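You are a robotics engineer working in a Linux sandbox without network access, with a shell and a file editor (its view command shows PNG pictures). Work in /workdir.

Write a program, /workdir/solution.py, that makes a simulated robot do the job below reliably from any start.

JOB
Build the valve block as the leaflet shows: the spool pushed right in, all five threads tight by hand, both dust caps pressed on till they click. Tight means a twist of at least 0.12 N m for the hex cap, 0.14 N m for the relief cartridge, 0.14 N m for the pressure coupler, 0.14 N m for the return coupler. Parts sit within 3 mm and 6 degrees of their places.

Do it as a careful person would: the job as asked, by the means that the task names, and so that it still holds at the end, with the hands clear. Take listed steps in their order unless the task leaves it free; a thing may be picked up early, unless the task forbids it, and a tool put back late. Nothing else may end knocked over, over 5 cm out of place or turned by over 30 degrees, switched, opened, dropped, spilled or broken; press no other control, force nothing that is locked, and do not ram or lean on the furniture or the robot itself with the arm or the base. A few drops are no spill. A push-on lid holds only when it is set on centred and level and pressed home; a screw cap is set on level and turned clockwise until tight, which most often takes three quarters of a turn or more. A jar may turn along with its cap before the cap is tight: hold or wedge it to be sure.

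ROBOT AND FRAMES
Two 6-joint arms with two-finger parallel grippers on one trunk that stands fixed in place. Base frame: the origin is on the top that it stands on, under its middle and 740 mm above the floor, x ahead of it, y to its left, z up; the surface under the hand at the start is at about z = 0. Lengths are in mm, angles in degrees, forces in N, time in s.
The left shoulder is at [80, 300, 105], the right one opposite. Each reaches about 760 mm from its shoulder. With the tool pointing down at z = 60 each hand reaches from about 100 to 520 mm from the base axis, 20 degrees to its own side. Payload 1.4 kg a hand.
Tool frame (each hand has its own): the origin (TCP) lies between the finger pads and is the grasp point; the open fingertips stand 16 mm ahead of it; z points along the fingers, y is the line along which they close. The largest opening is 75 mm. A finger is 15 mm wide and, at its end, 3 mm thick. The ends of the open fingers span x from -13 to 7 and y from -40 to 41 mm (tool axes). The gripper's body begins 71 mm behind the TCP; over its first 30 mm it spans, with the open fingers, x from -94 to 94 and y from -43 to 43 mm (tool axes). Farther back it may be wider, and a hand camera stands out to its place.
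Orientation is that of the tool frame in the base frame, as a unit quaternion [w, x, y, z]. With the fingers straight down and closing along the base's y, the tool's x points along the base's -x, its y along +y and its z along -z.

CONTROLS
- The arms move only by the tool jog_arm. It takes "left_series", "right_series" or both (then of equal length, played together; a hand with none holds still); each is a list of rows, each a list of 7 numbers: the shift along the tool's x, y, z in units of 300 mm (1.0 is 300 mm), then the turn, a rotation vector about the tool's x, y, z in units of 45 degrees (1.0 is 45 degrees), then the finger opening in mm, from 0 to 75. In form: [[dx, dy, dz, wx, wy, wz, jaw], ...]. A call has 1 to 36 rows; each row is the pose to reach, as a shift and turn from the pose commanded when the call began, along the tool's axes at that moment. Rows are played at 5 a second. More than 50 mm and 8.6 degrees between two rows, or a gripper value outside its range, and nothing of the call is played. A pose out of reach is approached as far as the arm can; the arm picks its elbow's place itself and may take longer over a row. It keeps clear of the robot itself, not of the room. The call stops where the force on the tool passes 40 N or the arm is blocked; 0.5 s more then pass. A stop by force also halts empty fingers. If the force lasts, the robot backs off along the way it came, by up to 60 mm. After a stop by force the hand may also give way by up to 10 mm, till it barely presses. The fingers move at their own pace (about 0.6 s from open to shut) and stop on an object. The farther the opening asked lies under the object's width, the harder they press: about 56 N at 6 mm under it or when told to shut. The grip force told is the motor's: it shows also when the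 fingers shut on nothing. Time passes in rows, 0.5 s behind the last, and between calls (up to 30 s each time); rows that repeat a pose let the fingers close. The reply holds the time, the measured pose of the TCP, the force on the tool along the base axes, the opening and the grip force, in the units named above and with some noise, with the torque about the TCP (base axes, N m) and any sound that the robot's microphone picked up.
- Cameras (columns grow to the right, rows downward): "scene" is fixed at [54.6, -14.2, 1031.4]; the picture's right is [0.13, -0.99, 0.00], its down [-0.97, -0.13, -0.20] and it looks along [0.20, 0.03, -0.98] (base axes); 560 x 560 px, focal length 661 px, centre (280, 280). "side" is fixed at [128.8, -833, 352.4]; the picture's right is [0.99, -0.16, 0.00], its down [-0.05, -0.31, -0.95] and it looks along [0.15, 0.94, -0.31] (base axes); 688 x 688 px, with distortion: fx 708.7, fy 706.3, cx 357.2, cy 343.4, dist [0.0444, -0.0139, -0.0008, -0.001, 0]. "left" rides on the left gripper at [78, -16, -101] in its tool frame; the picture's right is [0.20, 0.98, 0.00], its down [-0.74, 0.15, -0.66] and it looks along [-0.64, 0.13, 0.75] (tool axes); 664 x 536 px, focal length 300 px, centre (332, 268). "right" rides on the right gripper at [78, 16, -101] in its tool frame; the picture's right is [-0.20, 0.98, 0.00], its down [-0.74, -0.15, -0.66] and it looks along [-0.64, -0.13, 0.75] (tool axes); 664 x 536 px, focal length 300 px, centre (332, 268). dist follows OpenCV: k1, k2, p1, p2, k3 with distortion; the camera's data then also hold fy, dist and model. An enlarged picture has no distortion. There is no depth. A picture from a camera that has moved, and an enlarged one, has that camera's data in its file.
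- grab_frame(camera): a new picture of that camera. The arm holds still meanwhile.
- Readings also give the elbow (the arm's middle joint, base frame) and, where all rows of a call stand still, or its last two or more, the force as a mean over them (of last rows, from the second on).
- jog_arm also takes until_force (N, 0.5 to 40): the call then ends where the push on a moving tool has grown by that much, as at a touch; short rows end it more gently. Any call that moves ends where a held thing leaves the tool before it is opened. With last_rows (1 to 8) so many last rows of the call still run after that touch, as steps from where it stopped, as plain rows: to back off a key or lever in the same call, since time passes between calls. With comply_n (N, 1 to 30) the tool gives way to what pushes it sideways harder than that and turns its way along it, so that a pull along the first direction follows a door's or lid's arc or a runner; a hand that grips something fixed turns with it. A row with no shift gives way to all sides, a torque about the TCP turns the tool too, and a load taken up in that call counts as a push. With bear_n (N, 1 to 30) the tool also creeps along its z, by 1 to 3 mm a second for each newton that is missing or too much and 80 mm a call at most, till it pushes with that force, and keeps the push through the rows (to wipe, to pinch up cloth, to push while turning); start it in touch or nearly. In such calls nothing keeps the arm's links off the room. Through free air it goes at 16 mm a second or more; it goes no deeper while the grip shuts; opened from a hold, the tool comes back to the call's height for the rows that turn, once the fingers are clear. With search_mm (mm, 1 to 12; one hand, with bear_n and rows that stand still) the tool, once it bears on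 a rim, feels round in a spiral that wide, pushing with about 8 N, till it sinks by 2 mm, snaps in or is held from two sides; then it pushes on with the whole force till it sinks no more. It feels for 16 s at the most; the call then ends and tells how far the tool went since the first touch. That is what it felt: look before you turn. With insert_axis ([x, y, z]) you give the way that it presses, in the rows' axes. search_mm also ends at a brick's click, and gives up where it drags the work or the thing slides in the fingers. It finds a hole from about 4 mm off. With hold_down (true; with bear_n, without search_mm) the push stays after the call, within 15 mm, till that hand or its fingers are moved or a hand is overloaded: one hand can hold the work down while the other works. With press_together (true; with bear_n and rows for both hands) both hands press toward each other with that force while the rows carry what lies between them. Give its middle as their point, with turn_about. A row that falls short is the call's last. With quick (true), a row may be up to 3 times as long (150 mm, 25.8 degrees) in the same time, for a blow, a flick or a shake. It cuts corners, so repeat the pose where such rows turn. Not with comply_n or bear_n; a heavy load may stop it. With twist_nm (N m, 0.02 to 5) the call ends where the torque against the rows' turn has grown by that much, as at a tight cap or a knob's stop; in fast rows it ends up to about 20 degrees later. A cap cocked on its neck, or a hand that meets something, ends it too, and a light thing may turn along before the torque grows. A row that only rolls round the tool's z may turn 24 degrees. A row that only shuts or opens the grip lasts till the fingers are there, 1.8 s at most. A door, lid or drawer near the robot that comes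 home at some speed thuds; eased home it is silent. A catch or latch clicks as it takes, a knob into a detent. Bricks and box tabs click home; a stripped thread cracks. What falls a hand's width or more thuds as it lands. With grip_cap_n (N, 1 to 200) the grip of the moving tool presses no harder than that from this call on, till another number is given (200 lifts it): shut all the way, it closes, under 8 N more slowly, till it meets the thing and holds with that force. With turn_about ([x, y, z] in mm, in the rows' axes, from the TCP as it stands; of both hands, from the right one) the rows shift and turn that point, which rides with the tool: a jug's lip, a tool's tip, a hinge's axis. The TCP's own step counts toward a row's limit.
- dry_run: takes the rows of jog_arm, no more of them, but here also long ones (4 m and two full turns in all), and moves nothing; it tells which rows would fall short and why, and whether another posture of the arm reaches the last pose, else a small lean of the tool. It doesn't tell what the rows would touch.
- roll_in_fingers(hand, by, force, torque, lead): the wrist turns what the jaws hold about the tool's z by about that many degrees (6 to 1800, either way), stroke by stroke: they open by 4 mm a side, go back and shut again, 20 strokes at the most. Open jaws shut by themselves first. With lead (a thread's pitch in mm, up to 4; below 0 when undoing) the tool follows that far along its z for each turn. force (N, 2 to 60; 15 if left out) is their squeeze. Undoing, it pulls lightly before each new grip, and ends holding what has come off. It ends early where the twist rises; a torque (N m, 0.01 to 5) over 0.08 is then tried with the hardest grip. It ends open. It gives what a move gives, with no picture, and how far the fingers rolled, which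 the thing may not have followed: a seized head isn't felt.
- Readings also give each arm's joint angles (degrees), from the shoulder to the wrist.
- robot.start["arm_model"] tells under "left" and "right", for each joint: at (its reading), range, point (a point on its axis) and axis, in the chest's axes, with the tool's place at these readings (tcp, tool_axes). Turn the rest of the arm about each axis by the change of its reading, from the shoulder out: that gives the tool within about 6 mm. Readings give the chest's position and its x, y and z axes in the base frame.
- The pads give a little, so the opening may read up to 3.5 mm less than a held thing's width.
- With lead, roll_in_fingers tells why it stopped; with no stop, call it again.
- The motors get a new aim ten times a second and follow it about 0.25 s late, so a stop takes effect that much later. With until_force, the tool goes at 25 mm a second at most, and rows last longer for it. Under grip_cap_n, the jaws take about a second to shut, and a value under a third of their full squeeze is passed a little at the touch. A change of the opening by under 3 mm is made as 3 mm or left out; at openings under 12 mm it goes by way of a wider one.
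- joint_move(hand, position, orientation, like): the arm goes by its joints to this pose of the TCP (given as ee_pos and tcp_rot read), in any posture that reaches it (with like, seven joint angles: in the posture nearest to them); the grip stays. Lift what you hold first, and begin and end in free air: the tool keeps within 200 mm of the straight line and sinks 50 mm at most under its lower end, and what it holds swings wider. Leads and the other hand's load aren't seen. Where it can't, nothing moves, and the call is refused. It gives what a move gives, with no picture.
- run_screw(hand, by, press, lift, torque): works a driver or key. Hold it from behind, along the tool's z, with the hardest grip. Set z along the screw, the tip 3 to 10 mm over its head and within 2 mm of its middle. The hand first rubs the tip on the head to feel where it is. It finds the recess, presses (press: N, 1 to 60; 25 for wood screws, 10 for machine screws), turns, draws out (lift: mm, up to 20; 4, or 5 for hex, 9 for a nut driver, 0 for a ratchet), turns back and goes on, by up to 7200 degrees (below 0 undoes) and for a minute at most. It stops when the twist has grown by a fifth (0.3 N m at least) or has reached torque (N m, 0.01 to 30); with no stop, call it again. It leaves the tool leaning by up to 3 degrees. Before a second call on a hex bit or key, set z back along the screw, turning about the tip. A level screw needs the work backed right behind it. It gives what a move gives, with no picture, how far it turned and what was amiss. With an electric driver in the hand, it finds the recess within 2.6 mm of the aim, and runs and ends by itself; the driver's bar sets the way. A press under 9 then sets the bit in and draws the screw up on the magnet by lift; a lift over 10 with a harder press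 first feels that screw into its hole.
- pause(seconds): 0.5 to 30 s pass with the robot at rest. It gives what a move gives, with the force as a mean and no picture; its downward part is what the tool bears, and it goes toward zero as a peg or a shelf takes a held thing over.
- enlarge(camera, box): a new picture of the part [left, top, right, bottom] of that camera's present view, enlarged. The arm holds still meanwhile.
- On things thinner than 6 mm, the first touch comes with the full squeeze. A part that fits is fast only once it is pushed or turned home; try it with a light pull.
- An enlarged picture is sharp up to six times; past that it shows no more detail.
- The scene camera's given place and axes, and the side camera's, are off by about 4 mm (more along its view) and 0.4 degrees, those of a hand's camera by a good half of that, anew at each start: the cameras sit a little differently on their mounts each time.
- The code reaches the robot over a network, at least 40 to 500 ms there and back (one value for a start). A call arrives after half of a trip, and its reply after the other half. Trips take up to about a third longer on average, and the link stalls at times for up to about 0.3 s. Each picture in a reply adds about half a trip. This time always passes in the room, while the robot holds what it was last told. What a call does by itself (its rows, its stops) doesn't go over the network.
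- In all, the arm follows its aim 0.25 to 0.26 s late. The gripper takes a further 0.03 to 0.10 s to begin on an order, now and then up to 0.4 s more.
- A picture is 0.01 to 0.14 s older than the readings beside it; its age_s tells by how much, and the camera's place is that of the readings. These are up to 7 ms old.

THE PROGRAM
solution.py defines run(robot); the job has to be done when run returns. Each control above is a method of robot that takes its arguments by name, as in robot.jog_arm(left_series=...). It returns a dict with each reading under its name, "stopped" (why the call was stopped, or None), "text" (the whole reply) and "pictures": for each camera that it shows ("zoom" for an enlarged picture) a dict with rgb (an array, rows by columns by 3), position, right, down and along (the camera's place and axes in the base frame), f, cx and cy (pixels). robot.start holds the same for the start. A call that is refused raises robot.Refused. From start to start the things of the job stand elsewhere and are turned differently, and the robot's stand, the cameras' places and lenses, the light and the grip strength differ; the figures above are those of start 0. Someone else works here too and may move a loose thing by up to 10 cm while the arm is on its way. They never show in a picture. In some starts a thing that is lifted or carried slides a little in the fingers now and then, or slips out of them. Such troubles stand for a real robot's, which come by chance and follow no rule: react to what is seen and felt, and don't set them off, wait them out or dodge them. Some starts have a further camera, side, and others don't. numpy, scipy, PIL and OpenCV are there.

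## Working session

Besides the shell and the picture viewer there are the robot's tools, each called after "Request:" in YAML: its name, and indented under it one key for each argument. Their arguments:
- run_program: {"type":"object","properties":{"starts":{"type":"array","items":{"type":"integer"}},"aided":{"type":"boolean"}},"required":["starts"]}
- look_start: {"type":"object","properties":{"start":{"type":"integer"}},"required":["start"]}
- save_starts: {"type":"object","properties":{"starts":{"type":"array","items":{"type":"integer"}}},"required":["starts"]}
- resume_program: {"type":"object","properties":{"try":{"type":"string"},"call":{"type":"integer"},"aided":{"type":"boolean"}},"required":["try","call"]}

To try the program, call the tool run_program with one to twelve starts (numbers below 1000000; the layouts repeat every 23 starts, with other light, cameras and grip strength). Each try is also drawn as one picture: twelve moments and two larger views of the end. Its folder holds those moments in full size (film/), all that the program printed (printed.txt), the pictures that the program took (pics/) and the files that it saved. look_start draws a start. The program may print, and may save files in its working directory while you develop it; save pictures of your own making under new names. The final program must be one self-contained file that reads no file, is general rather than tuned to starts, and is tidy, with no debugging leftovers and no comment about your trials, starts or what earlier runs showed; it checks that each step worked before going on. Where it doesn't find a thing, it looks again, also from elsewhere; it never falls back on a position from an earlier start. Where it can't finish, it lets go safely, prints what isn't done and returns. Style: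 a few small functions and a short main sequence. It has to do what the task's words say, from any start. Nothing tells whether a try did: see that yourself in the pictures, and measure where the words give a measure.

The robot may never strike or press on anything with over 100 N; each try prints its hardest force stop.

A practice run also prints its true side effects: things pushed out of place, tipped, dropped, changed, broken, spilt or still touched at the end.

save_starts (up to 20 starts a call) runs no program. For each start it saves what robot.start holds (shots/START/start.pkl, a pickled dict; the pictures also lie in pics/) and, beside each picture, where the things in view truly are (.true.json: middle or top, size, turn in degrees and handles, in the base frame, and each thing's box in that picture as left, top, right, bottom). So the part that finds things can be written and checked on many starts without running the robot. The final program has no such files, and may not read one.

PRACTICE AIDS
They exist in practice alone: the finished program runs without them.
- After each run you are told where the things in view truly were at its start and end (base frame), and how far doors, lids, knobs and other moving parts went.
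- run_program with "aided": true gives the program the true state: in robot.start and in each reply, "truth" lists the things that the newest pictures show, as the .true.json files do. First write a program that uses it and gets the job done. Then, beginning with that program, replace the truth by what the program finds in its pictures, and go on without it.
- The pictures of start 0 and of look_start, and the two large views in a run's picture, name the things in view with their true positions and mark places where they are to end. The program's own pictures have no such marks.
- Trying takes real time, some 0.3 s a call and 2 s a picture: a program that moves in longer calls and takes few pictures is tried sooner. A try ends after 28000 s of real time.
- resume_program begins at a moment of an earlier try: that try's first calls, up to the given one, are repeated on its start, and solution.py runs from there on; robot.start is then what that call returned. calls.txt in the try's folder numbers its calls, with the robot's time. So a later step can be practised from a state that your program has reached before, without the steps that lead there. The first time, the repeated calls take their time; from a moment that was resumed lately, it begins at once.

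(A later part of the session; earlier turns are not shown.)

```bash
cd /workdir; cat src/j_job.py
```

```text
# ---------------------------------------------------------------- the job

DROP, SCREW, PUSH, CLICK = range(4)
PITCH = 1.5  # of the threads
TWIST = 0.25  # N m: well over what any of the threads needs


class Step:
    """A part goes into a mouth (z outward): by entry while it is held, and by seat in the end."""

    def __init__(self, shape, port, kind, entry, seat, height=0):
        self.shape, self.kind, self.entry, self.seat = shape, kind, entry, seat
        self.name = f"{shape.name} at {port}"
        self.local = pose((*PORTS[port][:2], BLOCK[2] + height)) if port in PORTS else BORE
        self.force = {DROP: 5, SCREW: 4, PUSH: 12, CLICK: 28}[kind]


STEPS = [Step(POPPET, "CV1", DROP, 5, 42), Step(POPPET, "CV2", DROP, 5, 42),
         Step(SPRING, "CV1", DROP, 4, 23.5), Step(SPRING, "CV2", DROP, 4, 23.5),
         Step(HEX_CAP, "CV1", SCREW, 1.5, 7.5), Step(HEX_CAP, "CV2", SCREW, 1.5, 7.5),
         Step(CARTRIDGE, "RV", SCREW, 14, 20), Step(SPOOL, "the side bore", PUSH, 70, 70),
         Step(PRESSURE, "P", SCREW, 3.3, 9.5), Step(RETURN, "T", SCREW, 3.3, 9.5),
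         Step(RED_CAP, "P", CLICK, 15, 15, 34), Step(BLUE_CAP, "T", CLICK, 10, 10, 44)]


def offset(mouth, place):
    """How deep a part is in a mouth, how far off its axis, and by how many degrees it is askew."""
    local = inv(mouth) @ place
    return -local[2, 3], norm(local[:2, 3]), np.degrees(np.arccos(min(local[2, 2], 1)))


def look_at(bench, arm, shape, place):
    """A close picture of a part, of which the block may hide some."""
    picture = arm.look(shape.middle(place), 1.2 * shape.length + 25)
    corners = np.array(list(itertools.product((-0.5, 0.5), (-0.5, 0.5), (0, 0.98)))) * BLOCK
    picture.screens.append(ConvexHull(carry(bench.block, corners)).equations)
    return picture


def choose(bench, shape):
    """A loose part of this shape, looked at afresh; it is searched for where it is gone."""
    around, searches = bench.block[:3, 3], [FAR, NEAR, NEAR]
    for _ in range(9):
        known = max((part for part in bench.parts if part.shape is shape and not part.fitted), key=Part.trust, default=None)
        if searches and (known is None or known.trust() < LIKELY and len(searches) == 3 and known.tries % 4 == 0):
            survey(bench, [shape], around, searches.pop())
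            around = bench.block[:3, 3]
        elif known:
            around = known.middle() if known.trust() > SURE else around
            known.score = 0
            with contextlib.suppress(Setback):
                part = inspect(bench, bench.view(known.middle(), 150, 220), known.middle(), max(75, shape.length + 25))
                if part and part.shape is shape:
                    part.tries += 1
                    return part
            bench.parts = [part for part in bench.parts if part is not known]
    raise Setback(f"no {shape.name} is to be found")


def check_hold(bench, arm):
    """Looks how the held part sits in the fingers."""
    shape, guess = arm.part.shape, arm.tool() @ arm.hold
    picture = look_at(bench, arm, shape, guess)
    place, met = fit_part(picture, shape, guess, (2.5, 1, 2.5, 1.5, 5, 1.5), arm.tool(), wide=True)
    if met < 0.55:
        slid = fit_part(picture, shape, guess, (5, 1, 5, 2, 14, 2), arm.tool(), wide=True)
        log("  slid?", round(met, 2), round(slid[1], 2)) #dbg
        place, met = slid if slid[1] > met + 0.05 else (place, met)
    snap(picture, shape, place, "hand %.2f" % met); log("  in hand", round(met, 2), (shape.middle(place) - shape.middle(guess)) @ arm.tool()[:3, :3], round(offset(guess, place)[2], 1), arm.width) #dbg
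    if met < 0.25 or not arm.holds():
        raise Setback(f"the {shape.name} isn't in the fingers as it should be")
    arm.hold = inv(arm.tool()) @ align(guess, place)


def approach(bench, arm, part, tool):
    """Takes the open fingers to above a grasp, unless there is no way there and down. Tells whether they went."""
    arm.girth = part.shape.span(inv(part.place) @ tool)
    gaps = bench.clearance(arm, arm.solve(np.array([tool] * len(PLAYS))), arm.girth + PLAYS, bench.obstacles([part]))[0]
    log("  play", arm.girth, part.shape.girth, gaps) #dbg
    arm.grip(arm.girth + PLAYS[np.argmax(gaps > min(gaps[-1] - 0.3, 3))])
    with contextlib.suppress(Setback):
        down = arm.solve(between(LIFT @ tool, pose(-5 * Z) @ tool, 4))
        bench.travel(arm, arm.solve(LIFT @ tool), down[arm.leeway(down) > 0])
        return True
    log("!! no approach", arm.name, arm.solve(tool)) #dbg
    arm.refused.append(arm.solve(tool))
    return False


def take(bench, arm, part, tool):
    """Looks at a part once more from just above, comes down and grips it; lower after each vain try."""
    shape = part.shape
    picture = look_at(bench, arm, shape, part.place)
    place, met = fit_part(picture, shape, part.place, (2.5, 2.5, 2.2, 1.5, 1.5, 3), wide=True)
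    snap(picture, shape, place, "pre %.2f" % met); log("  pre", round(met, 2), shape.middle(place) - part.middle()) #dbg
    if met > 0.3:
        tool, part.place = align(part.place, place) @ inv(part.place) @ tool, align(part.place, place)
    elif bench.in_sight(picture.camera[:3, 3], part.middle()):
        raise Setback(f"the {shape.name} isn't where it was")
    tool = pose(-np.clip(1.5 * (part.tries - 1), 0, 4) * Z) @ tool
    arm.glide(tool, 8)
    arm.settle(tool, 1, weights=(1, 1, 0.7))
    arm.hold, arm.clicked = inv(arm.tool()) @ part.place, False
    arm.grip(0, 30)
    arm.part = part
    log("  grip", arm.width, arm.girth) #dbg
    if not arm.holds():
        raise Setback(f"the fingers missed the {shape.name}")
    part.tries = 0


def release(arm):
    """Lets go of a part where it is and lifts the hand off it."""
    part = arm.part
    part.place = arm.tool() @ arm.hold
    arm.let_go(arm.girth + 8)
    arm.rise()


def lay_down(bench, arm, tool):
    """Sets the held part on the bench, with the tool about in that pose."""
    bench.travel(arm, arm.solve(LIFT @ tool))
    with contextlib.suppress(Setback):
        check_hold(bench, arm)
    tool = pose((0.3 - carry(tool @ arm.hold, arm.part.shape.hull)[:, 2].min()) * Z) @ tool
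    arm.glide(pose(4 * Z) @ tool, 8)
    arm.glide(tool, 1.5)
    release(arm)


def lower(arm, mouth, deepest):
    """Takes the held part to just above a mouth, and creeps down the axis till it touches or is that deep."""
    out, depth = mouth[:3, 2], offset(mouth, arm.tool() @ arm.hold)[0]
    if depth > -4:
        arm.glide(pose((depth + 5) * out) @ arm.tool(), 4)
    level = align(arm.tool() @ arm.hold, mouth) @ inv(arm.hold)
    arm.glide(pose(4.5 * out) @ level, 4)
    for depth in np.arange(-4, deepest + 1.5, 3):
        arm.settle(pose(-depth * out) @ level, 0.7, arm.hold[:3, 3], 1 - 0.6 * np.abs(out))
        log("   lower", depth, twist(inv(mouth) @ align(mouth, arm.tool() @ arm.hold))[:5]) #dbg
        if offset(mouth, arm.tool() @ arm.hold)[0] < depth - 2:
            break


def gauge(arm, mouth):
    """Where a mouth seems to be to the held part, from a touch on its rim: the camera tells ranges less well than directions."""
    sight = unit((inv(mouth) @ arm.tool() @ arm.hold - inv(mouth) @ arm.tool() @ arm.seat())[:3, 3])
    lower(arm, mouth @ pose(RANDOM.choice((-6.5, 6.5)) * unit(np.cross(Z, sight))), 8)
    arm.follow([arm.joints])
    depth = np.clip(offset(mouth, arm.tool() @ arm.hold)[0], -5, 5)
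    log("   gauge", depth, sight) #dbg
    return mouth @ pose(-depth * np.r_[sight[:2] * sight[2] / (sight[2] ** 2 + 0.1), 1])


def feed(arm, step, mouth):
    """Feeds the held part into a mouth; where it stalls, the hand pushes harder and feels round in circles."""
    out, level = mouth[:3, 2], align(arm.tool() @ arm.hold, mouth) @ inv(arm.hold)
    depth = offset(mouth, arm.tool() @ arm.hold)[0]
    force, stride, sway = 0, 2, 0
    while force <= (step.force if depth > 6 else 3) and not arm.clicked and depth < step.entry + (6 if step.kind != DROP else 0):
        share = np.linspace(0, 1, 17 if sway else 7)[1:, None]
        circles = sway * np.sin(np.pi * share) ** 0.5 * carry(spin(Z, 720 * share[:, 0]), X[None])[:, 0] @ mouth[:3, :3].T
        sink = depth + stride * np.minimum(share * (4 if sway else 1), 1)
        arm.follow(arm.solve(pose(circles - sink * out) @ level), push=-force * out)
        gain = offset(mouth, arm.tool() @ arm.hold)[0] - depth
        log("   feed F", force, "stride", round(stride, 1), "sway", sway, twist(inv(mouth) @ align(mouth, arm.tool() @ arm.hold))[:5], arm.reply[arm.name + "_force"]) #dbg
        depth += gain
        stride = max(min(1.5 * gain, 10, step.entry + 1 - depth), 1.5)
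        if gain < 1 or depth > step.entry:
            force += 1 if depth < 6 else 2 if force < 8 else 4
            sway = 0 if depth > step.entry - 1 else min(sway + 2, 5) if depth < 6 else 1.5
        else:
            sway = 0
    arm.follow([arm.joints])


def set_in(bench, arm, step, mouth):
    """Feeds the held part in, and lets go once it is seen to be in."""
    seeming = mouth
    for attempt in range(7):
        bench.register(arm, mouth[:3, 3])
        check_hold(bench, arm)
        depth, off, _ = offset(seeming, arm.tool() @ arm.hold)
        tolerance = 2.2 + 0.06 * step.entry + 0.1 * attempt * min(depth, 4)
        log("  set_in", round(depth, 1), round(off, 1)) #dbg
        if attempt and (arm.clicked or off < tolerance and depth > min(step.entry - 1.7, 4 + step.entry / attempt)):
            return release(arm)
        if depth < 6 or off > tolerance:
            seeming = gauge(arm, mouth) if attempt % 2 else seeming
            lower(arm, seeming @ pose(RANDOM.normal(0, 0.8 * (attempt > 1), 3) * (X + Y)), min(step.entry, 5))
        feed(arm, step, seeming)
    raise Setback(f"the {step.name} doesn't go in")


def bring(bench, step, mouth, part):
    """Takes a loose part and sets it in, or else lays it down where it is better to be had. Tells whether it clicked."""
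    goal, hover = mouth @ pose(-step.entry * Z), pose((step.entry + 8) * mouth[:3, 2])
    for _ in range(6):
        (_, arm, tool, put), direct = plan_move(bench, part, goal, pose(15 * Z) @ hover)
        log("  move", arm.name, round(_), direct, "pitch", np.degrees(np.arccos(np.clip(-tool[:3, 2] @ part.place[:3, 2], -1, 1))).round()) #dbg
        if approach(bench, arm, part, tool):
            break
    else:
        raise Setback(f"neither hand gets to the {part.shape.name}")
    take(bench, arm, part, tool)
    arm.rise()
    check_hold(bench, arm)
    if not direct:
        return lay_down(bench, arm, put)
    bench.travel(arm, arm.solve(pose(15 * Z) @ hover @ put))
    arm.glide(hover @ put, 6)
    set_in(bench, arm, step, mouth)
    return arm.clicked


def push_on(bench, step, mouth, part):
    """Takes hold of a part that stands in its mouth, and feeds it further. Tells whether it clicked."""
    options = [pick_costs(bench, arm, part, part.place) for arm in bench.arms]
    move = best_move(bench, options, [(tools, 0.4 * np.abs(PITCHES)) for tools, _ in options])
    if move.cost > BARRED or not approach(bench, move.arm, part, move.take):
        raise Setback(f"neither hand can take hold of the {step.name}")
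    take(bench, move.arm, part, move.take)
    set_in(bench, move.arm, step, mouth)
    return move.arm.clicked


def screw(bench, step, mouth, part):
    """Turns a part down stroke by stroke. Tells whether it has taken the full twist."""
    frame, depth = align(part.place, mouth), min(offset(mouth, part.place)[0], step.seat)
    arm, grasp, span = plan_strokes(bench, part, frame @ pose(-step.seat * Z))
    opening = 2 * step.shape.widest + 8

    def tools(angles, press=0.0):
        return frame @ pose(-(depth + press) * Z) @ spin(Z, -np.array(angles, float)) @ grasp

    def angle():
        return span / 2 - twist(inv(frame) @ arm.tool() @ inv(spin(Z, -span / 2) @ grasp))[5]

    def turn(to, pace=7.4, press=0.0, **options):
        angles = np.linspace(angle(), to, int(abs(to - angle()) / pace) + 2)[1:]
        return arm.follow(arm.solve(tools(angles, press)), **options)

    def stalls():
        before = angle()
        stop = turn(before + 15, 1, twist_nm=TWIST) #dbg
        log("   tighten", round(before, 1), round(angle(), 1), stop, arm.width, arm.reply[arm.name + "_ft_torque"]) #dbg
        return stop and angle() < before + 7 #dbg
        return turn(before + 15, 1, twist_nm=TWIST) and angle() < before + 7

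    arm.grip(opening)
    bench.travel(arm, arm.solve(tools(0, -12)))
    bench.register(arm, mouth[:3, 3])
    arm.glide(tools(0), 6)
    arm.settle(tools(0), 1, weights=(1, 1, 0.5))
    tight = False
    for _ in range(int((step.seat - depth) / PITCH * 360 / span) + 6):
        arm.grip(0, 20)
        width = arm.width #dbg
        if not step.shape.girth - 4 < arm.width < opening - 4:
            break
        stopped = turn(span, press=1.7, twist_nm=0.06)
        depth = min(depth + PITCH * angle() / 360, step.seat)
        log("   stroke", round(angle()), round(depth, 1), width, arm.width, stopped, (inv(tools(angle())) @ arm.tool())[:3, 3]) #dbg
        if stopped:
            if angle() > max(span - 50, 50):
                arm.let_go(opening)
                turn(angle() - 60 if step.shape.flats else 0)
            arm.grip(0, 200)
            tight = all([stalls() for _ in range(4)][2:])
        if tight:
            break
        arm.let_go(opening)
        turn(0)
    arm.let_go(opening)
    arm.rise()
    return tight


def lies_inside(bench, step, mouth):
    """Whether a dropped part shows down in its port: a spring by its brass, a poppet by the dark gap round it."""
    arm = bench.view(mouth[:3, 3], 150, 220)
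    bench.register(arm, mouth[:3, 3])
    picture = arm.look(mouth[:3, 3], 45)
    rays = np.linspace(4, 10, 25)[:, None, None] * spin(Z, np.arange(0, 360, 10))[:, :3, 0] + (step.shape.length - step.seat) * Z
    rgb = sample(blur(picture.rgb, 1), picture.project(carry(mouth, rays)))
    grey = rgb.mean(-1) + 1
    marks = tints(rgb, 128)[..., BRASS] > 0.6 if step.shape is SPRING else grey[3:-3] < 0.7 * np.minimum(grey[:-6], grey[6:])
    snap(picture, None, None, "down %.2f" % marks.any(0).mean()); log("  inside", marks.any(0).mean(), truth_at(bench, arm, step.shape)) #dbg
    return marks.any(0).mean() > 0.2


def stands_in(bench, step, mouth, way):
    """The part as it stands out of its mouth, seen along a way; or None."""
    shape, deepest = step.shape, step.entry if step.kind == DROP else step.seat
    arm = bench.view(shape.middle(mouth @ pose(-step.entry / 2 * Z)), 150, 220, bench.block[:3, :3] @ way)
    bench.register(arm, mouth[:3, 3])
    picture = look_at(bench, arm, shape, mouth @ pose(-step.entry * Z))
    fits = [fit_part(picture, shape, mouth @ pose(-depth * Z), (1, 1, 3, 3, 3, 10), mouth, wide=True)
            for depth in np.linspace(deepest, 0, 2 + int(deepest / 12))]
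    place, met = max(fits, key=lambda fit: fit[1])
    depth, off, _ = offset(mouth, place)
    snap(picture, shape, place, "port %.2f" % met); log("  look_in", [round(float(f[1]), 2) for f in fits], np.array(offset(mouth, place)), truth_at(bench, arm, shape)) #dbg
    if step.kind == CLICK:
        top = sample(picture.rgb, picture.project(carry(place, shape.length * Z[None, None])))
        met += 0.1 if tints(top, 128)[0, 0, int(shape.finish[-1])] > 0.4 else -1
    if met > (0.5 if step.kind == DROP else 0.42) and off < 4 and depth < deepest + 3:
        return Part(shape, place)


def look_in(bench, step, mouth):
    """The part as it stands or lies in its mouth, or None where two looks don't show it."""
    for way in ((-0.3, 0.2, -0.93), (-0.5, -0.3, -0.8)) if step.local is BORE else ((0, 0.6, -0.8), (0.55, 0.25, -0.8)):
        with contextlib.suppress(Setback):
            if part := stands_in(bench, step, mouth, way):
                return part
            if step.kind == DROP and lies_inside(bench, step, mouth):
                return Part(step.shape, mouth @ pose(-step.seat * Z))


def recover(bench, step):
    """Frees the hands after a setback. A part that is still held is laid on the bench, unless it is well in its mouth."""
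    mouth = bench.block @ step.local
    for arm in bench.arms:
        depth, off, _ = offset(mouth, arm.tool() @ arm.hold) if arm.holds() else (np.inf, 0, 0)
        if off > 4 or depth < step.entry / 2 + 1:
            with contextlib.suppress(Setback):
                if off < 20 and depth > -8:
                    arm.glide(pose((depth + 10) * mouth[:3, 2]) @ arm.tool(), 4)
                arm.rise()
            for _ in range(2):
                with contextlib.suppress(Setback):
                    if arm.holds():
                        lay_down(bench, arm, open_place(bench, arm, arm.part, arm.hold))
        with contextlib.suppress(Setback):
            if arm.part:
                release(arm)
            elif arm.is_out():
                arm.let_go(max(arm.width, 35))
                arm.rise()


def build(bench, step):
    """Does one step, going by what it sees in the mouth after each go."""
    mouth, part, pushes = bench.block @ step.local, None, 0
    for _ in range(12):
        work = bring if part is None else screw if step.kind == SCREW else push_on
        part, felt = part or choose(bench, step.shape), False
        try:
            felt = work(bench, step, mouth, part)
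            pushes += work is push_on
        except (Setback, bench.robot.Refused) as trouble:
            print(f"{step.name}: {trouble}")
            log("!! setback", trouble) #dbg
            recover(bench, step)
        part = look_in(bench, step, mouth) if norm(part.middle() - mouth[:3, 3]) < 80 else None
        if part:
            bench.parts = [other for other in bench.parts if other.fitted or not other.overlaps(part)] + [part]
            short = step.seat - offset(mouth, part.place)[0]
            home = {SCREW: felt and work is screw, CLICK: felt or pushes > 3}.get(step.kind, short < 1.5)
            if home and short < 3:
                part.fitted = True
                return
    raise Setback(f"the {step.name} could not be fitted")


def run(robot):
    bench, todo = Bench(robot), list(STEPS)
    dev_start(bench) #dbg
    try:
        find_station(bench)
        survey(bench, KIT, bench.block[:3, 3], NEAR)
        dev_inventory(bench) #dbg
        while todo:
            log("==", todo[0].name) #dbg
            build(bench, todo[0])
            todo.pop(0)
    except (Setback, robot.Refused) as trouble:
        print(f"Giving up: {trouble}. Not done: {', '.join(step.name for step in todo)}.")
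        log("!! giving up", trouble) #dbg
    for arm in bench.arms:
        with contextlib.suppress(Setback):
            bench.park(arm)
    log("end") #dbg
```

```bash
cd /workdir; cat src/h_bench.py src/i_plan.py
```

```text
# ---------------------------------------------------------------- the bench: what is where, and ways round it

DOWN = spin(Y, 180)
MAST = [solid(np.eye(4), (90, 90, 140), 45), solid(pose((0, 0, 60), Y * -18) @ pose(Z * 250), (60, 60, 500), 30)]
FOOT = [(72, 200, 16), (72, 72, 140)]  # an arm's plate and its base


class Bench:
    """What is known of the bench, and the arms' ways over it. One arm is out at a time."""

    def __init__(self, robot):
        self.robot = robot
        self.arms = [Arm(robot, "left"), Arm(robot, "right")]
        self.stand = MAST + [solid(arm.foot, size) for arm in self.arms for size in FOOT]
        self.guarded = [MAST[1], solid(np.eye(4), (82, 78, 126))] + [solid(arm.foot, (64, 216, 118)) for arm in self.arms]
        self.block, self.station, self.parts = None, self.stand, []

    def furnish(self, leaflet, width):
        """Notes what stands about the block."""
        boxes = [solid(self.block @ pose((*middle, size[2] / 2)), size) for middle, size, _ in FIXTURES + STORES]
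        self.station = self.stand + boxes + [solid(leaflet @ LEAN @ pose((0, 50, 150)), (width, 130, 340))]

    def level(self, point):
        """The height at which a part rests there."""
        local = np.abs(carry(inv(self.block), point[None])[0, :2] - [middle for middle, _, _ in FIXTURES])
        return max([0] + [level for off, (_, size, level) in zip(local, FIXTURES) if (2 * off < size[:2]).all()])

    def loose(self):
        """The shapes of which a part is still to be fitted."""
        return list(collections.Counter(KIT) - collections.Counter(part.shape for part in self.parts if part.fitted))

    def obstacles(self, without=()):
        without = [*without, *(arm.part for arm in self.arms)]
        return self.station + [part.solid() for part in self.parts if part not in without]

    def other(self, arm):
        return self.arms[arm is self.arms[0]]

    def clearance(self, arm, q, opening, solids, load=np.zeros((0, 3))):
        """Least gap of the fingers (and their load), and of the rest of the arm, in each of the postures (n, 6).

        The robot also holds a hand off its own body, by boxes and by its bare readings."""
        other, frames, radii = self.other(arm), arm.frames(q), arm.balls[2]
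        parked, balls = other.frames(other.parked), arm.ball_middles(frames)
        fingers = np.concatenate([carry(frames[:, 6], points) for points in (finger_outline(opening), load)], 1)
        solids = solids + trunk_solids(parked)
        body = [(np.minimum(distance(balls, solids), balls[..., 2]) - radii).min(1),
                (norm(balls[:, :, None] - other.ball_middles(parked)) - radii[:, None] - radii).min((1, 2)) - 25,
                arm.hand_gap(frames, opening) + 4,
                arm.hand_gap(arm.foot @ chain(q), opening, self.guarded + trunk_solids(other.foot @ chain(other.parked))) + 10]
        return np.minimum(distance(fingers, solids), fingers[..., 2]).min(1), np.min(body, 0)

    def gaps(self, arm, q):
        """How far the arm keeps from everything in the postures (..., 6); negative where it can't take them."""
        gaps, able = np.full(q.shape[:-1], -99.0), arm.leeway(q) > 0
        if able.any():
            gaps[able] = np.min(self.clearance(arm, q[able], arm.width, self.obstacles(), arm.load()), 0)
        return gaps

    def routes(self, arm, goal):
        """Corners of ways through free air to a posture: the direct one, then detours."""
        ends, share = np.array([np.clip(arm.joints, *(arm.limits + [[0.1], [-0.1]])), goal]), np.linspace(0, 1, 31)[1:-1, None]
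        margins = np.minimum(self.gaps(arm, ends) - 1 + 60 * share, 18).T
        if (self.gaps(arm, ends[0] + share * (goal - ends[0])) > np.minimum(margins[0], margins[1, ::-1])).all():
            yield ends
        for spread in (12, 25, 50, 50):
            vias = ends[0] + RANDOM.uniform(0, 1, (400, 1)) * (goal - ends[0]) + RANDOM.normal(0, spread, (400, 6))
            vias = vias[self.gaps(arm, vias) > 25]
            lengths = norm((vias[:, None] - ends) * [3, 3, 3, 1.5, 1.5, 1]).sum(1)
            for via in vias[np.argsort(lengths)[:80]]:
                if (self.gaps(arm, ends[:, None] + share * (via - ends[:, None])) > margins).all():
                    yield np.array([ends[0], via, goal])
                    break

    def travel(self, arm, goal, onward=()):
        """Takes the arm through free air to a posture, if the robot would let it go on to further ones from there."""
        if goal is not arm.parked:
            self.park(self.other(arm))
        if arm.leeway(goal) < 0:
            raise Setback(f"the {arm.name} arm doesn't reach there")
        for corners in self.routes(arm, goal):
            path, arm.fix = [], np.eye(4)
            for a, b in itertools.pairwise(corners):
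                tools = arm.read_pose(np.linspace(a, b, 21))
                steps = twist(inv(tools[:-1]) @ tools[1:])
                rows = int(20 * max(norm(steps[:, :3]).max() / 36, norm(steps[:, 3:]).max() / 7)) + 1
                path += list(np.linspace(a, b, rows + 1)[1:])
            if arm.may_follow([*path, *onward]):
                arm.follow(path)
                return arm.resync()
        raise Setback(f"the {arm.name} arm finds no free way")

    def park(self, arm):
        """Folds an arm up out of the other's way; failing that, from higher up."""
        if arm.is_out():
            try:
                self.travel(arm, arm.parked)
            except Setback:
                arm.rise()
                self.travel(arm, arm.parked)

    def in_sight(self, eyes, points):
        """Which lines of sight pass the station and the arms' feet."""
        rays = points[..., None, :] + np.geomspace(12, 300, 16)[:, None] * unit(eyes - points)[..., None, :]
        return distance(rays, self.station + [solid(arm.foot, (100, 100, 320), 50) for arm in self.arms]).min(-1) > 2

    def viewpoints(self, arm, point, near, far, count=2000):
        """Free postures whose camera sees a point from that far, past the fingers; and the camera's places."""
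        azimuth, tilt, roll = RANDOM.uniform((0, 0, 0), (360, 60, 360), (count, 3)).T
        tools = spin(Z, azimuth) @ spin(Y, tilt) @ spin(Z, roll) @ DOWN
        sights = (tools @ arm.seat())[:, :3, :3] @ unit(np.array([0, -0.42, 1]))
        eyes = point - sights * RANDOM.uniform(near, far, (count, 1))
        tools[:, :3, 3] = eyes - tools[:, :3, :3] @ arm.seat()[:3, 3]
        q = arm.solve(tools)
        keep = (arm.leeway(q) > 4) & (sights[:, 2] < -0.45)
        keep[keep] = self.gaps(arm, q[keep]) > (20 if arm.sightings else 45)
        return q[keep], eyes[keep]

    def view(self, point, near, far, way=-Z):
        """Takes a hand to where it sees a point, as nearly along a way as it can. Returns its arm."""
        options = []
        for arm in self.arms:
            q, eyes = self.viewpoints(arm, point, near, far)
            cost = 0.3 * np.abs(q - arm.q).max(1) + 0.1 * norm(point - arm.foot[:3, 3]) - 0.15 * norm(point - eyes)
            cost -= 300 * (unit(point - eyes) @ way + self.in_sight(eyes, point))
            options += zip(cost, itertools.repeat(arm), q)
        for _, arm, q in sorted(options, key=lambda option: option[0])[:4]:
            with contextlib.suppress(Setback):
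                self.travel(arm, q)
                return arm
            log("!! view failed", arm.name, q) #dbg
        raise Setback("no hand can look there")

    def calibrate(self, arm, views=8):
        """Improves the arm's model by looking at the block from postures that differ as much as they can."""
        tried, top = [arm.q], self.block[:3, 3] + BLOCK * Z
        for _ in range(views + 5):
            q, _ = self.viewpoints(arm, top, 170, 330)
            if len(arm.sightings) >= views or not len(q):
                break
            novelty = norm((q[:, None] - np.array(tried)) * [1.5, 1.5, 1.5, 1.3, 1.3, 0.7]).min(1)
            tried.append(q[np.argmax(np.minimum(novelty, 90) - 0.3 * np.abs(q - arm.q).max(1))])
            with contextlib.suppress(Setback):
                self.travel(arm, tried[-1])
                picture, seen = arm.look(top, 190), self.block
                if len(arm.sightings) < 4:
                    seen = fit_block(picture, spot_block(picture, seen, 140, range(-8, 9, 4))[1], (8, 4))[0]
                seen, info, met = fit_block(picture, seen, (2, 2))
                log("  calibrate", arm.name, round(met, 2), twist(inv(self.block @ pose(BLOCK * Z)) @ seen @ pose(BLOCK * Z))) #dbg
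                if met > 0.6:
                    arm.learn(self.block, seen, info)

    def register(self, arm, point):
        """Corrects what is left of the arm's error near a point on the block, as it stands now."""
        picture = arm.look(point, 170)
        if arm.part:
            arm.part.place = arm.tool() @ arm.hold
        picture.screens += [part.screen() for part in self.parts if norm(part.middle() - point) < 120]
        seen, _, met = fit_block(picture, self.block, (2, 0.7))
        if met > 0.3:
            arm.fix = pose(point - carry(seen @ inv(self.block), point[None])[0]) @ arm.fix
        snap_block(picture, seen, met); log("  register", round(met, 2), point - carry(seen @ inv(self.block), point[None])[0]) #dbg


# ---------------------------------------------------------------- finding things

LIKELY, SURE = 0.45, 0.68  # trust in a recognised part
NEAR, FAR = 520, 1200  # how far a search goes


def find_block(bench):
    """Looks for the block with the fixed cameras, then with the hands."""
    fixed = [(name, None) for name in ("scene", "side") if name in bench.robot.start["pictures"]]
    hands = [(arm.name, np.array([arm.side * yaw, -5, 85, 85, 0, 0])) for yaw in (45, 10, 70) for arm in bench.arms]
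    for name, posture in fixed + hands:
        if posture is not None:
            bench.travel(bench.arms[name == "right"], posture)
        picture = Picture(bench.robot.grab_frame(camera=name)["pictures"][name])
        score, block = spot_block(picture, pose(300 * X), 500, range(0, 360, 6))
        if score > 0.35:
            picture = Picture(bench.robot.enlarge(camera=name, box=picture.box(block[:3, 3] + BLOCK * Z, 220))["pictures"]["zoom"])
            block = fit_block(picture, spot_block(picture, block, 120, range(-6, 7, 2))[1], (10, 3))[0]
            block, _, met = fit_block(picture, block, (5, 2))
            snap_block(picture, block, met); log("block", name, round(score, 2), round(met, 2), twist(block)) #dbg
            if met > 0.6:
                return align(block, pose(carry(block, BLOCK * Z[None])[0] * (X + Y)))
    raise Setback("the valve block is nowhere to be seen")


def find_station(bench):
    """Finds the block, calibrates the arms on it, and finds the leaflet, which gets a wide berth till then."""
    for arm in bench.arms:
        bench.park(arm)
    bench.block = find_block(bench)
    bench.furnish(bench.block @ pose(140 * Y), 720)
    for arm in bench.arms:
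        bench.calibrate(arm)
    pictures = []
    for x in (-1, 1):
        point, way = carry(bench.block, np.array([[60 * x, 110, 70], [x, 3, -2.5]]))
        pictures.append(bench.view(point, 200, 420, unit(way - bench.block[:3, 3])).look())
    leaflet, drift = spot_leaflet(pictures, bench.block), np.mean([arm.drift() for arm in bench.arms], 0)
    bench.furnish(leaflet, 460); snap_leaflet(pictures, bench); log("drift", drift, [arm.errors for arm in bench.arms]) #dbg
    for arm in bench.arms:
        arm.errors[12:15] -= drift
    bench.block = pose(-drift) @ bench.block
    bench.furnish(pose(-drift) @ leaflet, 460)


def inspect(bench, arm, middle, width):
    """Takes a close picture of a point, and notes the part there unless a better known one takes up that room."""
    picture = arm.look(middle, width)
    eye = picture.camera[:3, 3]
    for _ in range(2):
        middle = eye + (middle - eye) * (bench.level(middle) + 10 - eye[2]) / (middle - eye)[2]
    part = recognise(picture, middle - 10 * Z, bench.loose())
    snap(picture, part.shape, part.place, "%s %.2f" % (part.shape.name, part.trust())) #dbg
    rivals = [other for other in bench.parts if other.overlaps(part)]
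    is_port = min(norm(carry(inv(bench.block), part.middle()[None])[0, :2] - (x, y)) for x, y, _ in PORTS.values()) < 9
    beaten = any(other.score > part.score for other in rivals)
    if part.trust() > LIKELY and bench.in_sight(eye, part.middle()) and not is_port and not beaten:
        part.tries = max([other.tries for other in rivals if other.shape is part.shape], default=0)
        bench.parts = [other for other in bench.parts if other not in rivals] + [part]
        return part


def survey(bench, wanted, around, reach):
    """Searches the bench outward from a point, till loose parts of the wanted shapes are known."""
    grid = np.mgrid[-660:620:45, -420:300:45, :1].reshape(3, -1).T + RANDOM.uniform(0, 45) * (X + Y)
    spots = carry(bench.block, grid[norm((grid - carry(inv(bench.block), around[None])) * (1, 1.6, 0)) < reach])
    spots = spots[np.min([norm(spots - arm.foot[:3, 3]) for arm in bench.arms], 0) < 780]
    spots = spots + np.outer([bench.level(spot) for spot in spots], Z)
    spots = spots[bench.in_sight(spots + 100 * Z, spots + 10 * Z)]
    while len(spots):
        far = norm((spots - around) @ bench.block[:3, :3] * (1, 1.6, 0))
        known = [part.shape for part in bench.parts if not part.fitted and part.trust() > SURE]
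        if not collections.Counter(wanted) - collections.Counter(known):
            return
        first, done = spots[far.argmin()], far == far.min()
        for point in spots[norm(spots - first) < 130].mean(0), first:
            with contextlib.suppress(Setback):
                done |= scan(bench, point + 10 * Z, spots)
                break
        log("survey", first, done.sum(), len(spots), len(known)) #dbg
        spots = spots[~done]


def scan(bench, point, spots):
    """Looks for parts about a point. Tells which of the spots it has seen."""
    arm = bench.view(point, 150, 380)
    picture = arm.look(point, 320)
    snap(picture, None, None, "tile") #dbg
    eye, middles = picture.camera[:3, 3], spots + 10 * Z
    seen = bench.in_sight(eye, middles) & (unit(eye - middles)[:, 2] > 0.55)
    for near in middles + 32 * spin(Z, np.arange(0, 360, 45))[:, None, :3, 0]:
        seen &= picture.shows(picture.project(near)) & ~picture.hides(near)
        near = 0.7 * near + 0.3 * middles
        seen &= bench.in_sight(eye, near) | (distance(near, bench.station) < 3)
    guesses = [guess for spot in spots[seen] for guess in guess_parts(picture, spot, bench.loose(), 26, 1.5)[:1]]
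    tried = []
    for guess in sorted(guesses, key=lambda part: -part.score):
        settled = tried + [part for part in bench.parts if part.trust() > SURE and part.score > guess.score - 0.1]
        if guess.score > 0.12 + 0.0015 * guess.shape.length and not any(other.covers(guess) for other in settled):
            log("   guess", guess.shape.name, round(guess.score, 2), guess.middle()) #dbg
            tried.append(inspect(bench, arm, guess.middle(), max(90, guess.shape.length + 25)) or guess)
    return seen


# ---------------------------------------------------------------- choosing grasps

PITCHES = np.array([0, *(side * p for p in (15, 30, 40, 45, 50, 55, 60, 70, 80, 90, 120, 135) for side in (1, -1))])
LIFT = pose(35 * Z)
PLAYS = np.array([12, 10, 8.5, 7])  # the fingers come at a part so much wider than it is, as there is room
HANDY = 0, 61, 64, 90  # tilts at which a part is laid down by choice
BARRED = 1000  # a cost from which on a move can't be made


@functools.cache
def grasps(shape):
    """The tool's pose on a part for each pitch: 0 is along its axis; above 0 the camera is toward its top."""
    turned = spin(Y, PITCHES) @ DOWN
    corners = carry(turned, np.array([[6.5, 0, TIP], [-6, 0, TIP]]))
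    reach = np.where(np.abs(PITCHES) < 20, 6.2, min(shape.widest - 2.5, 7))
    beyond = np.where(PITCHES < 0, corners[..., 0].max(1) - reach, corners[..., 0].min(1) + reach)
    height = np.where(np.abs(PITCHES) > 90, shape.length - 3 - corners[..., 2].max(1), shape.waist - corners[..., 2].min(1))
    return pose(np.c_[-beyond, 0 * beyond, height]) @ turned


@functools.cache
def girths(shape):
    """How wide a part is between the fingers at each pitch."""
    return shape.span(grasps(shape))[:, None]


def strain(bench, arm, tools, opening, without, away=LIFT):
    """How awkward these poses of the tool, and the way out of them, are."""
    flat, opening = tools.reshape(-1, 4, 4), np.broadcast_to(opening, tools.shape[:-2]).ravel()
    q = arm.solve(np.array([flat, away @ flat]))
    leeway = arm.leeway(q).min(0)
    cost, able = np.full(len(flat), np.inf), (leeway > 3) & (flat[:, 2, 2] < 0.1) & (np.abs(flat[:, 2, 1]) < 0.7) & (opening < 70)
    if able.any():
        gaps = bench.clearance(arm, q[:, able].reshape(-1, 6), np.tile(opening[able], 2), bench.obstacles(without))
        fingers, body = np.reshape(gaps, (2, 2, -1)).min(1)
        tight = 6 * np.maximum(5 - fingers, 0) + np.interp(body, (5, 12, 20), (60, 12, 0)) + np.maximum(15 - leeway[able], 0)
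        stretched = 3 * np.maximum(42 - q[:, able, 2].min(0), 0)
        refused = np.abs(q[:, able, None] - np.array(arm.refused)).max(-1).min((0, 2)) < 6
        barred = (fingers < 1) | (body < 5) | refused
        cost[able] = tight + stretched + 60 * np.abs(flat[able, 2, 1]) + 0.03 * np.abs(q[0, able, 5]) + 3 * BARRED * barred
    return cost.reshape(tools.shape[:-2])


def cheapest(tools, costs):
    return tools[np.arange(len(tools)), costs.argmin(1)], costs.min(1)


def blind(bench, arm, tools, point):
    """Whether the hand's camera misses a point on the way down to these poses."""
    return ~bench.in_sight((LIFT @ tools @ arm.seat())[..., :3, 3], point)


def pick_costs(bench, arm, part, place):
    """For each pitch, the best tool pose to take a part at that place, and its cost."""
    level = np.degrees(np.arctan2(place[2, 1], place[2, 0]))
    rolls = np.arange(0, 360, 60) if part.shape.flats and abs(place[2, 2]) > 0.9 else level + np.arange(0, 360, 15)
    tools = place @ spin(Z, rolls) @ grasps(part.shape)[:, None]
    costs = strain(bench, arm, tools, girths(part.shape) + PLAYS[-2], [part])
    costs += 25 * blind(bench, arm, tools, part.shape.middle(place))
    return cheapest(tools, costs + RANDOM.uniform(0, 30 * max(part.tries - 1, 0), len(PITCHES))[:, None])


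def any_grasp(bench, arm, part):
    """The best of all grasps across a part or end to end, and its cost: one to get it out of a tight spot with."""
    shape = part.shape
    low, high = np.array([(0, -150, 4, -3, TIP - 7, 0), (360, 150, shape.length - 4, 3, TIP - 3.5, 1.2)])
    tries = RANDOM.uniform(low, high, (4000, 6))
    for spread in (0.05, 0.04, 0.02, 0.01, 0):
        roll, pitch, station, x, z, kind = tries.T
        endwise = kind > 1
        station = np.where(endwise, shape.length / 2, station)
        turn = np.where(endwise, np.outer(X, 90 * np.sign(pitch)), np.outer(Y, pitch))
        holds = spin(Z, roll) @ pose(np.outer(station, Z), turn.T) @ DOWN @ pose(-np.c_[x, 0 * x, z])
        tools, spans = part.place @ holds, shape.span(holds, 2)
        costs = strain(bench, arm, tools, spans + PLAYS[-1], [part]) + 25 * blind(bench, arm, tools, part.middle())
        costs += 8 * (spans - shape.span(holds, -2.5)) + 4 * (z - low[4]) + 15 * endwise
        costs += 0.3 * shape.weight * np.abs(station - shape.length / 2)
        tries = RANDOM.normal(tries[np.argsort(costs)[:50]].repeat(20, 0), spread * (high - low) * (1, 1, 3, 4, 4, 0))
        tries = np.clip(tries, low - (360, 0, 0, 0, 0, 0), high)
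    return tools[costs.argmin()], costs.min()


def put_costs(bench, arm, part, goal, away):
    """For each pitch, the best tool pose to set a part at a goal, turned as it may be, and its cost."""
    tools = goal @ spin(Z, np.arange(0, 360, 10)) @ grasps(part.shape)[:, None]
    host = [other for other in bench.parts if other.fitted and other.overlaps(Part(part.shape, goal))]
    tools, costs = cheapest(tools, strain(bench, arm, tools, girths(part.shape) + 8, [part, *host], away))
    return tools, np.where(np.abs(PITCHES) > 90, np.inf, costs + 0.4 * np.abs(PITCHES) + 15 * (PITCHES < -20))


Move = collections.namedtuple("Move", "cost arm take put")


def best_move(bench, takes, puts):
    """Of the picks and the puts of both arms, the pair with the same pitch that costs least."""
    moves = [Move(take_cost + put_cost, arm, take, put) for arm, picks, sets in zip(bench.arms, takes, puts)
             for take, take_cost, put, put_cost in zip(*picks, *sets)]
    return min(moves, key=lambda move: move.cost)


def free_places(bench, part, tilts, count):
    """Poses in which a part could be laid down on the bare bench, out of the spool's way."""
    spots = carry(bench.block, RANDOM.uniform((-400, -260, 0), (400, 200, 0), (30 * count, 3)))
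    kept_free = [solid(bench.block @ BORE, (60, 60, 260))] + [solid(arm.foot, (130, 240, 100)) for arm in bench.arms]
    room = distance(spots + 5 * Z, bench.obstacles([part]) + kept_free)
    spots = spots[(room > part.shape.length / 2 + 25) & (spots[:, 0] > 80)]
    return [pose(spot + 0.5 * Z) @ part.shape.resting(RANDOM.choice(tilts), RANDOM.uniform(0, 360)) for spot in spots[:count]]


def open_place(bench, arm, part, hold):
    """A pose of the tool to lay a part down in the open, however it is held."""
    places = np.array(free_places(bench, part, part.shape.rests, 300))
    tools = places @ spin(Z, np.arange(0, 360, 30))[:, None] @ inv(hold)
    room = distance(places[:, :3, 3], bench.obstacles([part])) - 0.2 * np.abs(norm(places[:, :3, 3] - arm.foot[:3, 3]) - 320)
    odd = ~np.isin(np.degrees(np.arccos(places[:, 2, 2])).round(), HANDY)
    costs = strain(bench, arm, tools, part.shape.span(inv(hold)) + 8, [part]) - 0.3 * np.minimum(room, 80) + 60 * odd
    return tools.reshape(-1, 4, 4)[costs.argmin()]


def plan_move(bench, part, goal, away):
    """How to take a part to a goal, or else to a place from which that goes better. Tells which of the two it is."""
    takes = [pick_costs(bench, arm, part, part.place) for arm in bench.arms]
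    puts = [put_costs(bench, arm, part, goal, away) for arm in bench.arms]
    best, direct = best_move(bench, takes, puts), True
    log("  direct", best.arm.name, best.cost) #dbg
    for count in (60, 150):
        if best.cost > (65 if direct else 500):
            for place in free_places(bench, part, [tilt for tilt in part.shape.rests if tilt in HANDY], count):
                stops = [pick_costs(bench, arm, part, place) for arm in bench.arms]
                move = best_move(bench, takes, stops)
                move = move._replace(cost=0.5 * move.cost + min(best_move(bench, stops, puts).cost, 500) + 20)
                if move.cost < best.cost:
                    best, direct = move, False
    rest = min(costs.min() for _, costs in puts) + max(115 - 25 * part.tries, 40)
    for arm in bench.arms:
        if rest < best.cost:
            tool, cost = any_grasp(bench, arm, part)
            log("  any grasp", arm.name, best.cost, rest, cost) #dbg
            if rest + 0.5 * cost < best.cost:
                best, direct = Move(rest + 0.5 * cost, arm, tool, open_place(bench, arm, part, inv(tool) @ part.place)), False
    if best.cost > BARRED:
        raise Setback(f"neither hand can take the {part.shape.name} to its place")
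    return best, direct


def plan_strokes(bench, part, seat):
    """The arm, its grasp on a part that is to be screwed down to a seat, and how far it can turn it in a stroke."""
    options = []
    for arm in bench.arms:
        for pitch, grasp in zip(PITCHES[:7], grasps(part.shape)):
            tools = spin(Z, -10.0 * np.arange(54)) @ grasp
            costs = strain(bench, arm, seat @ tools, 2 * part.shape.widest + 8, [part], pose(18 * Z))
            costs[1:][np.abs(np.diff(arm.solve(seat @ tools), axis=0)).max(1) > 25] = np.inf
            pace = 6 if part.shape.flats else 2
            for first, n in itertools.product(range(0, 36, pace), range(pace, 19, pace)):
                cost = costs[first:first + n + 1].max() + 2 * abs(pitch) + 500 / n
                options.append((cost, arm, tools[first], 10 * n))
    cost, arm, grasp, span = min(options, key=lambda option: option[0])
    if cost > BARRED:
        raise Setback(f"neither hand can turn the {part.shape.name}")
    log("  strokes", arm.name, round(cost), np.degrees(np.arccos(-grasp[2, 2])).round(), span) #dbg
    return arm, grasp, span
```

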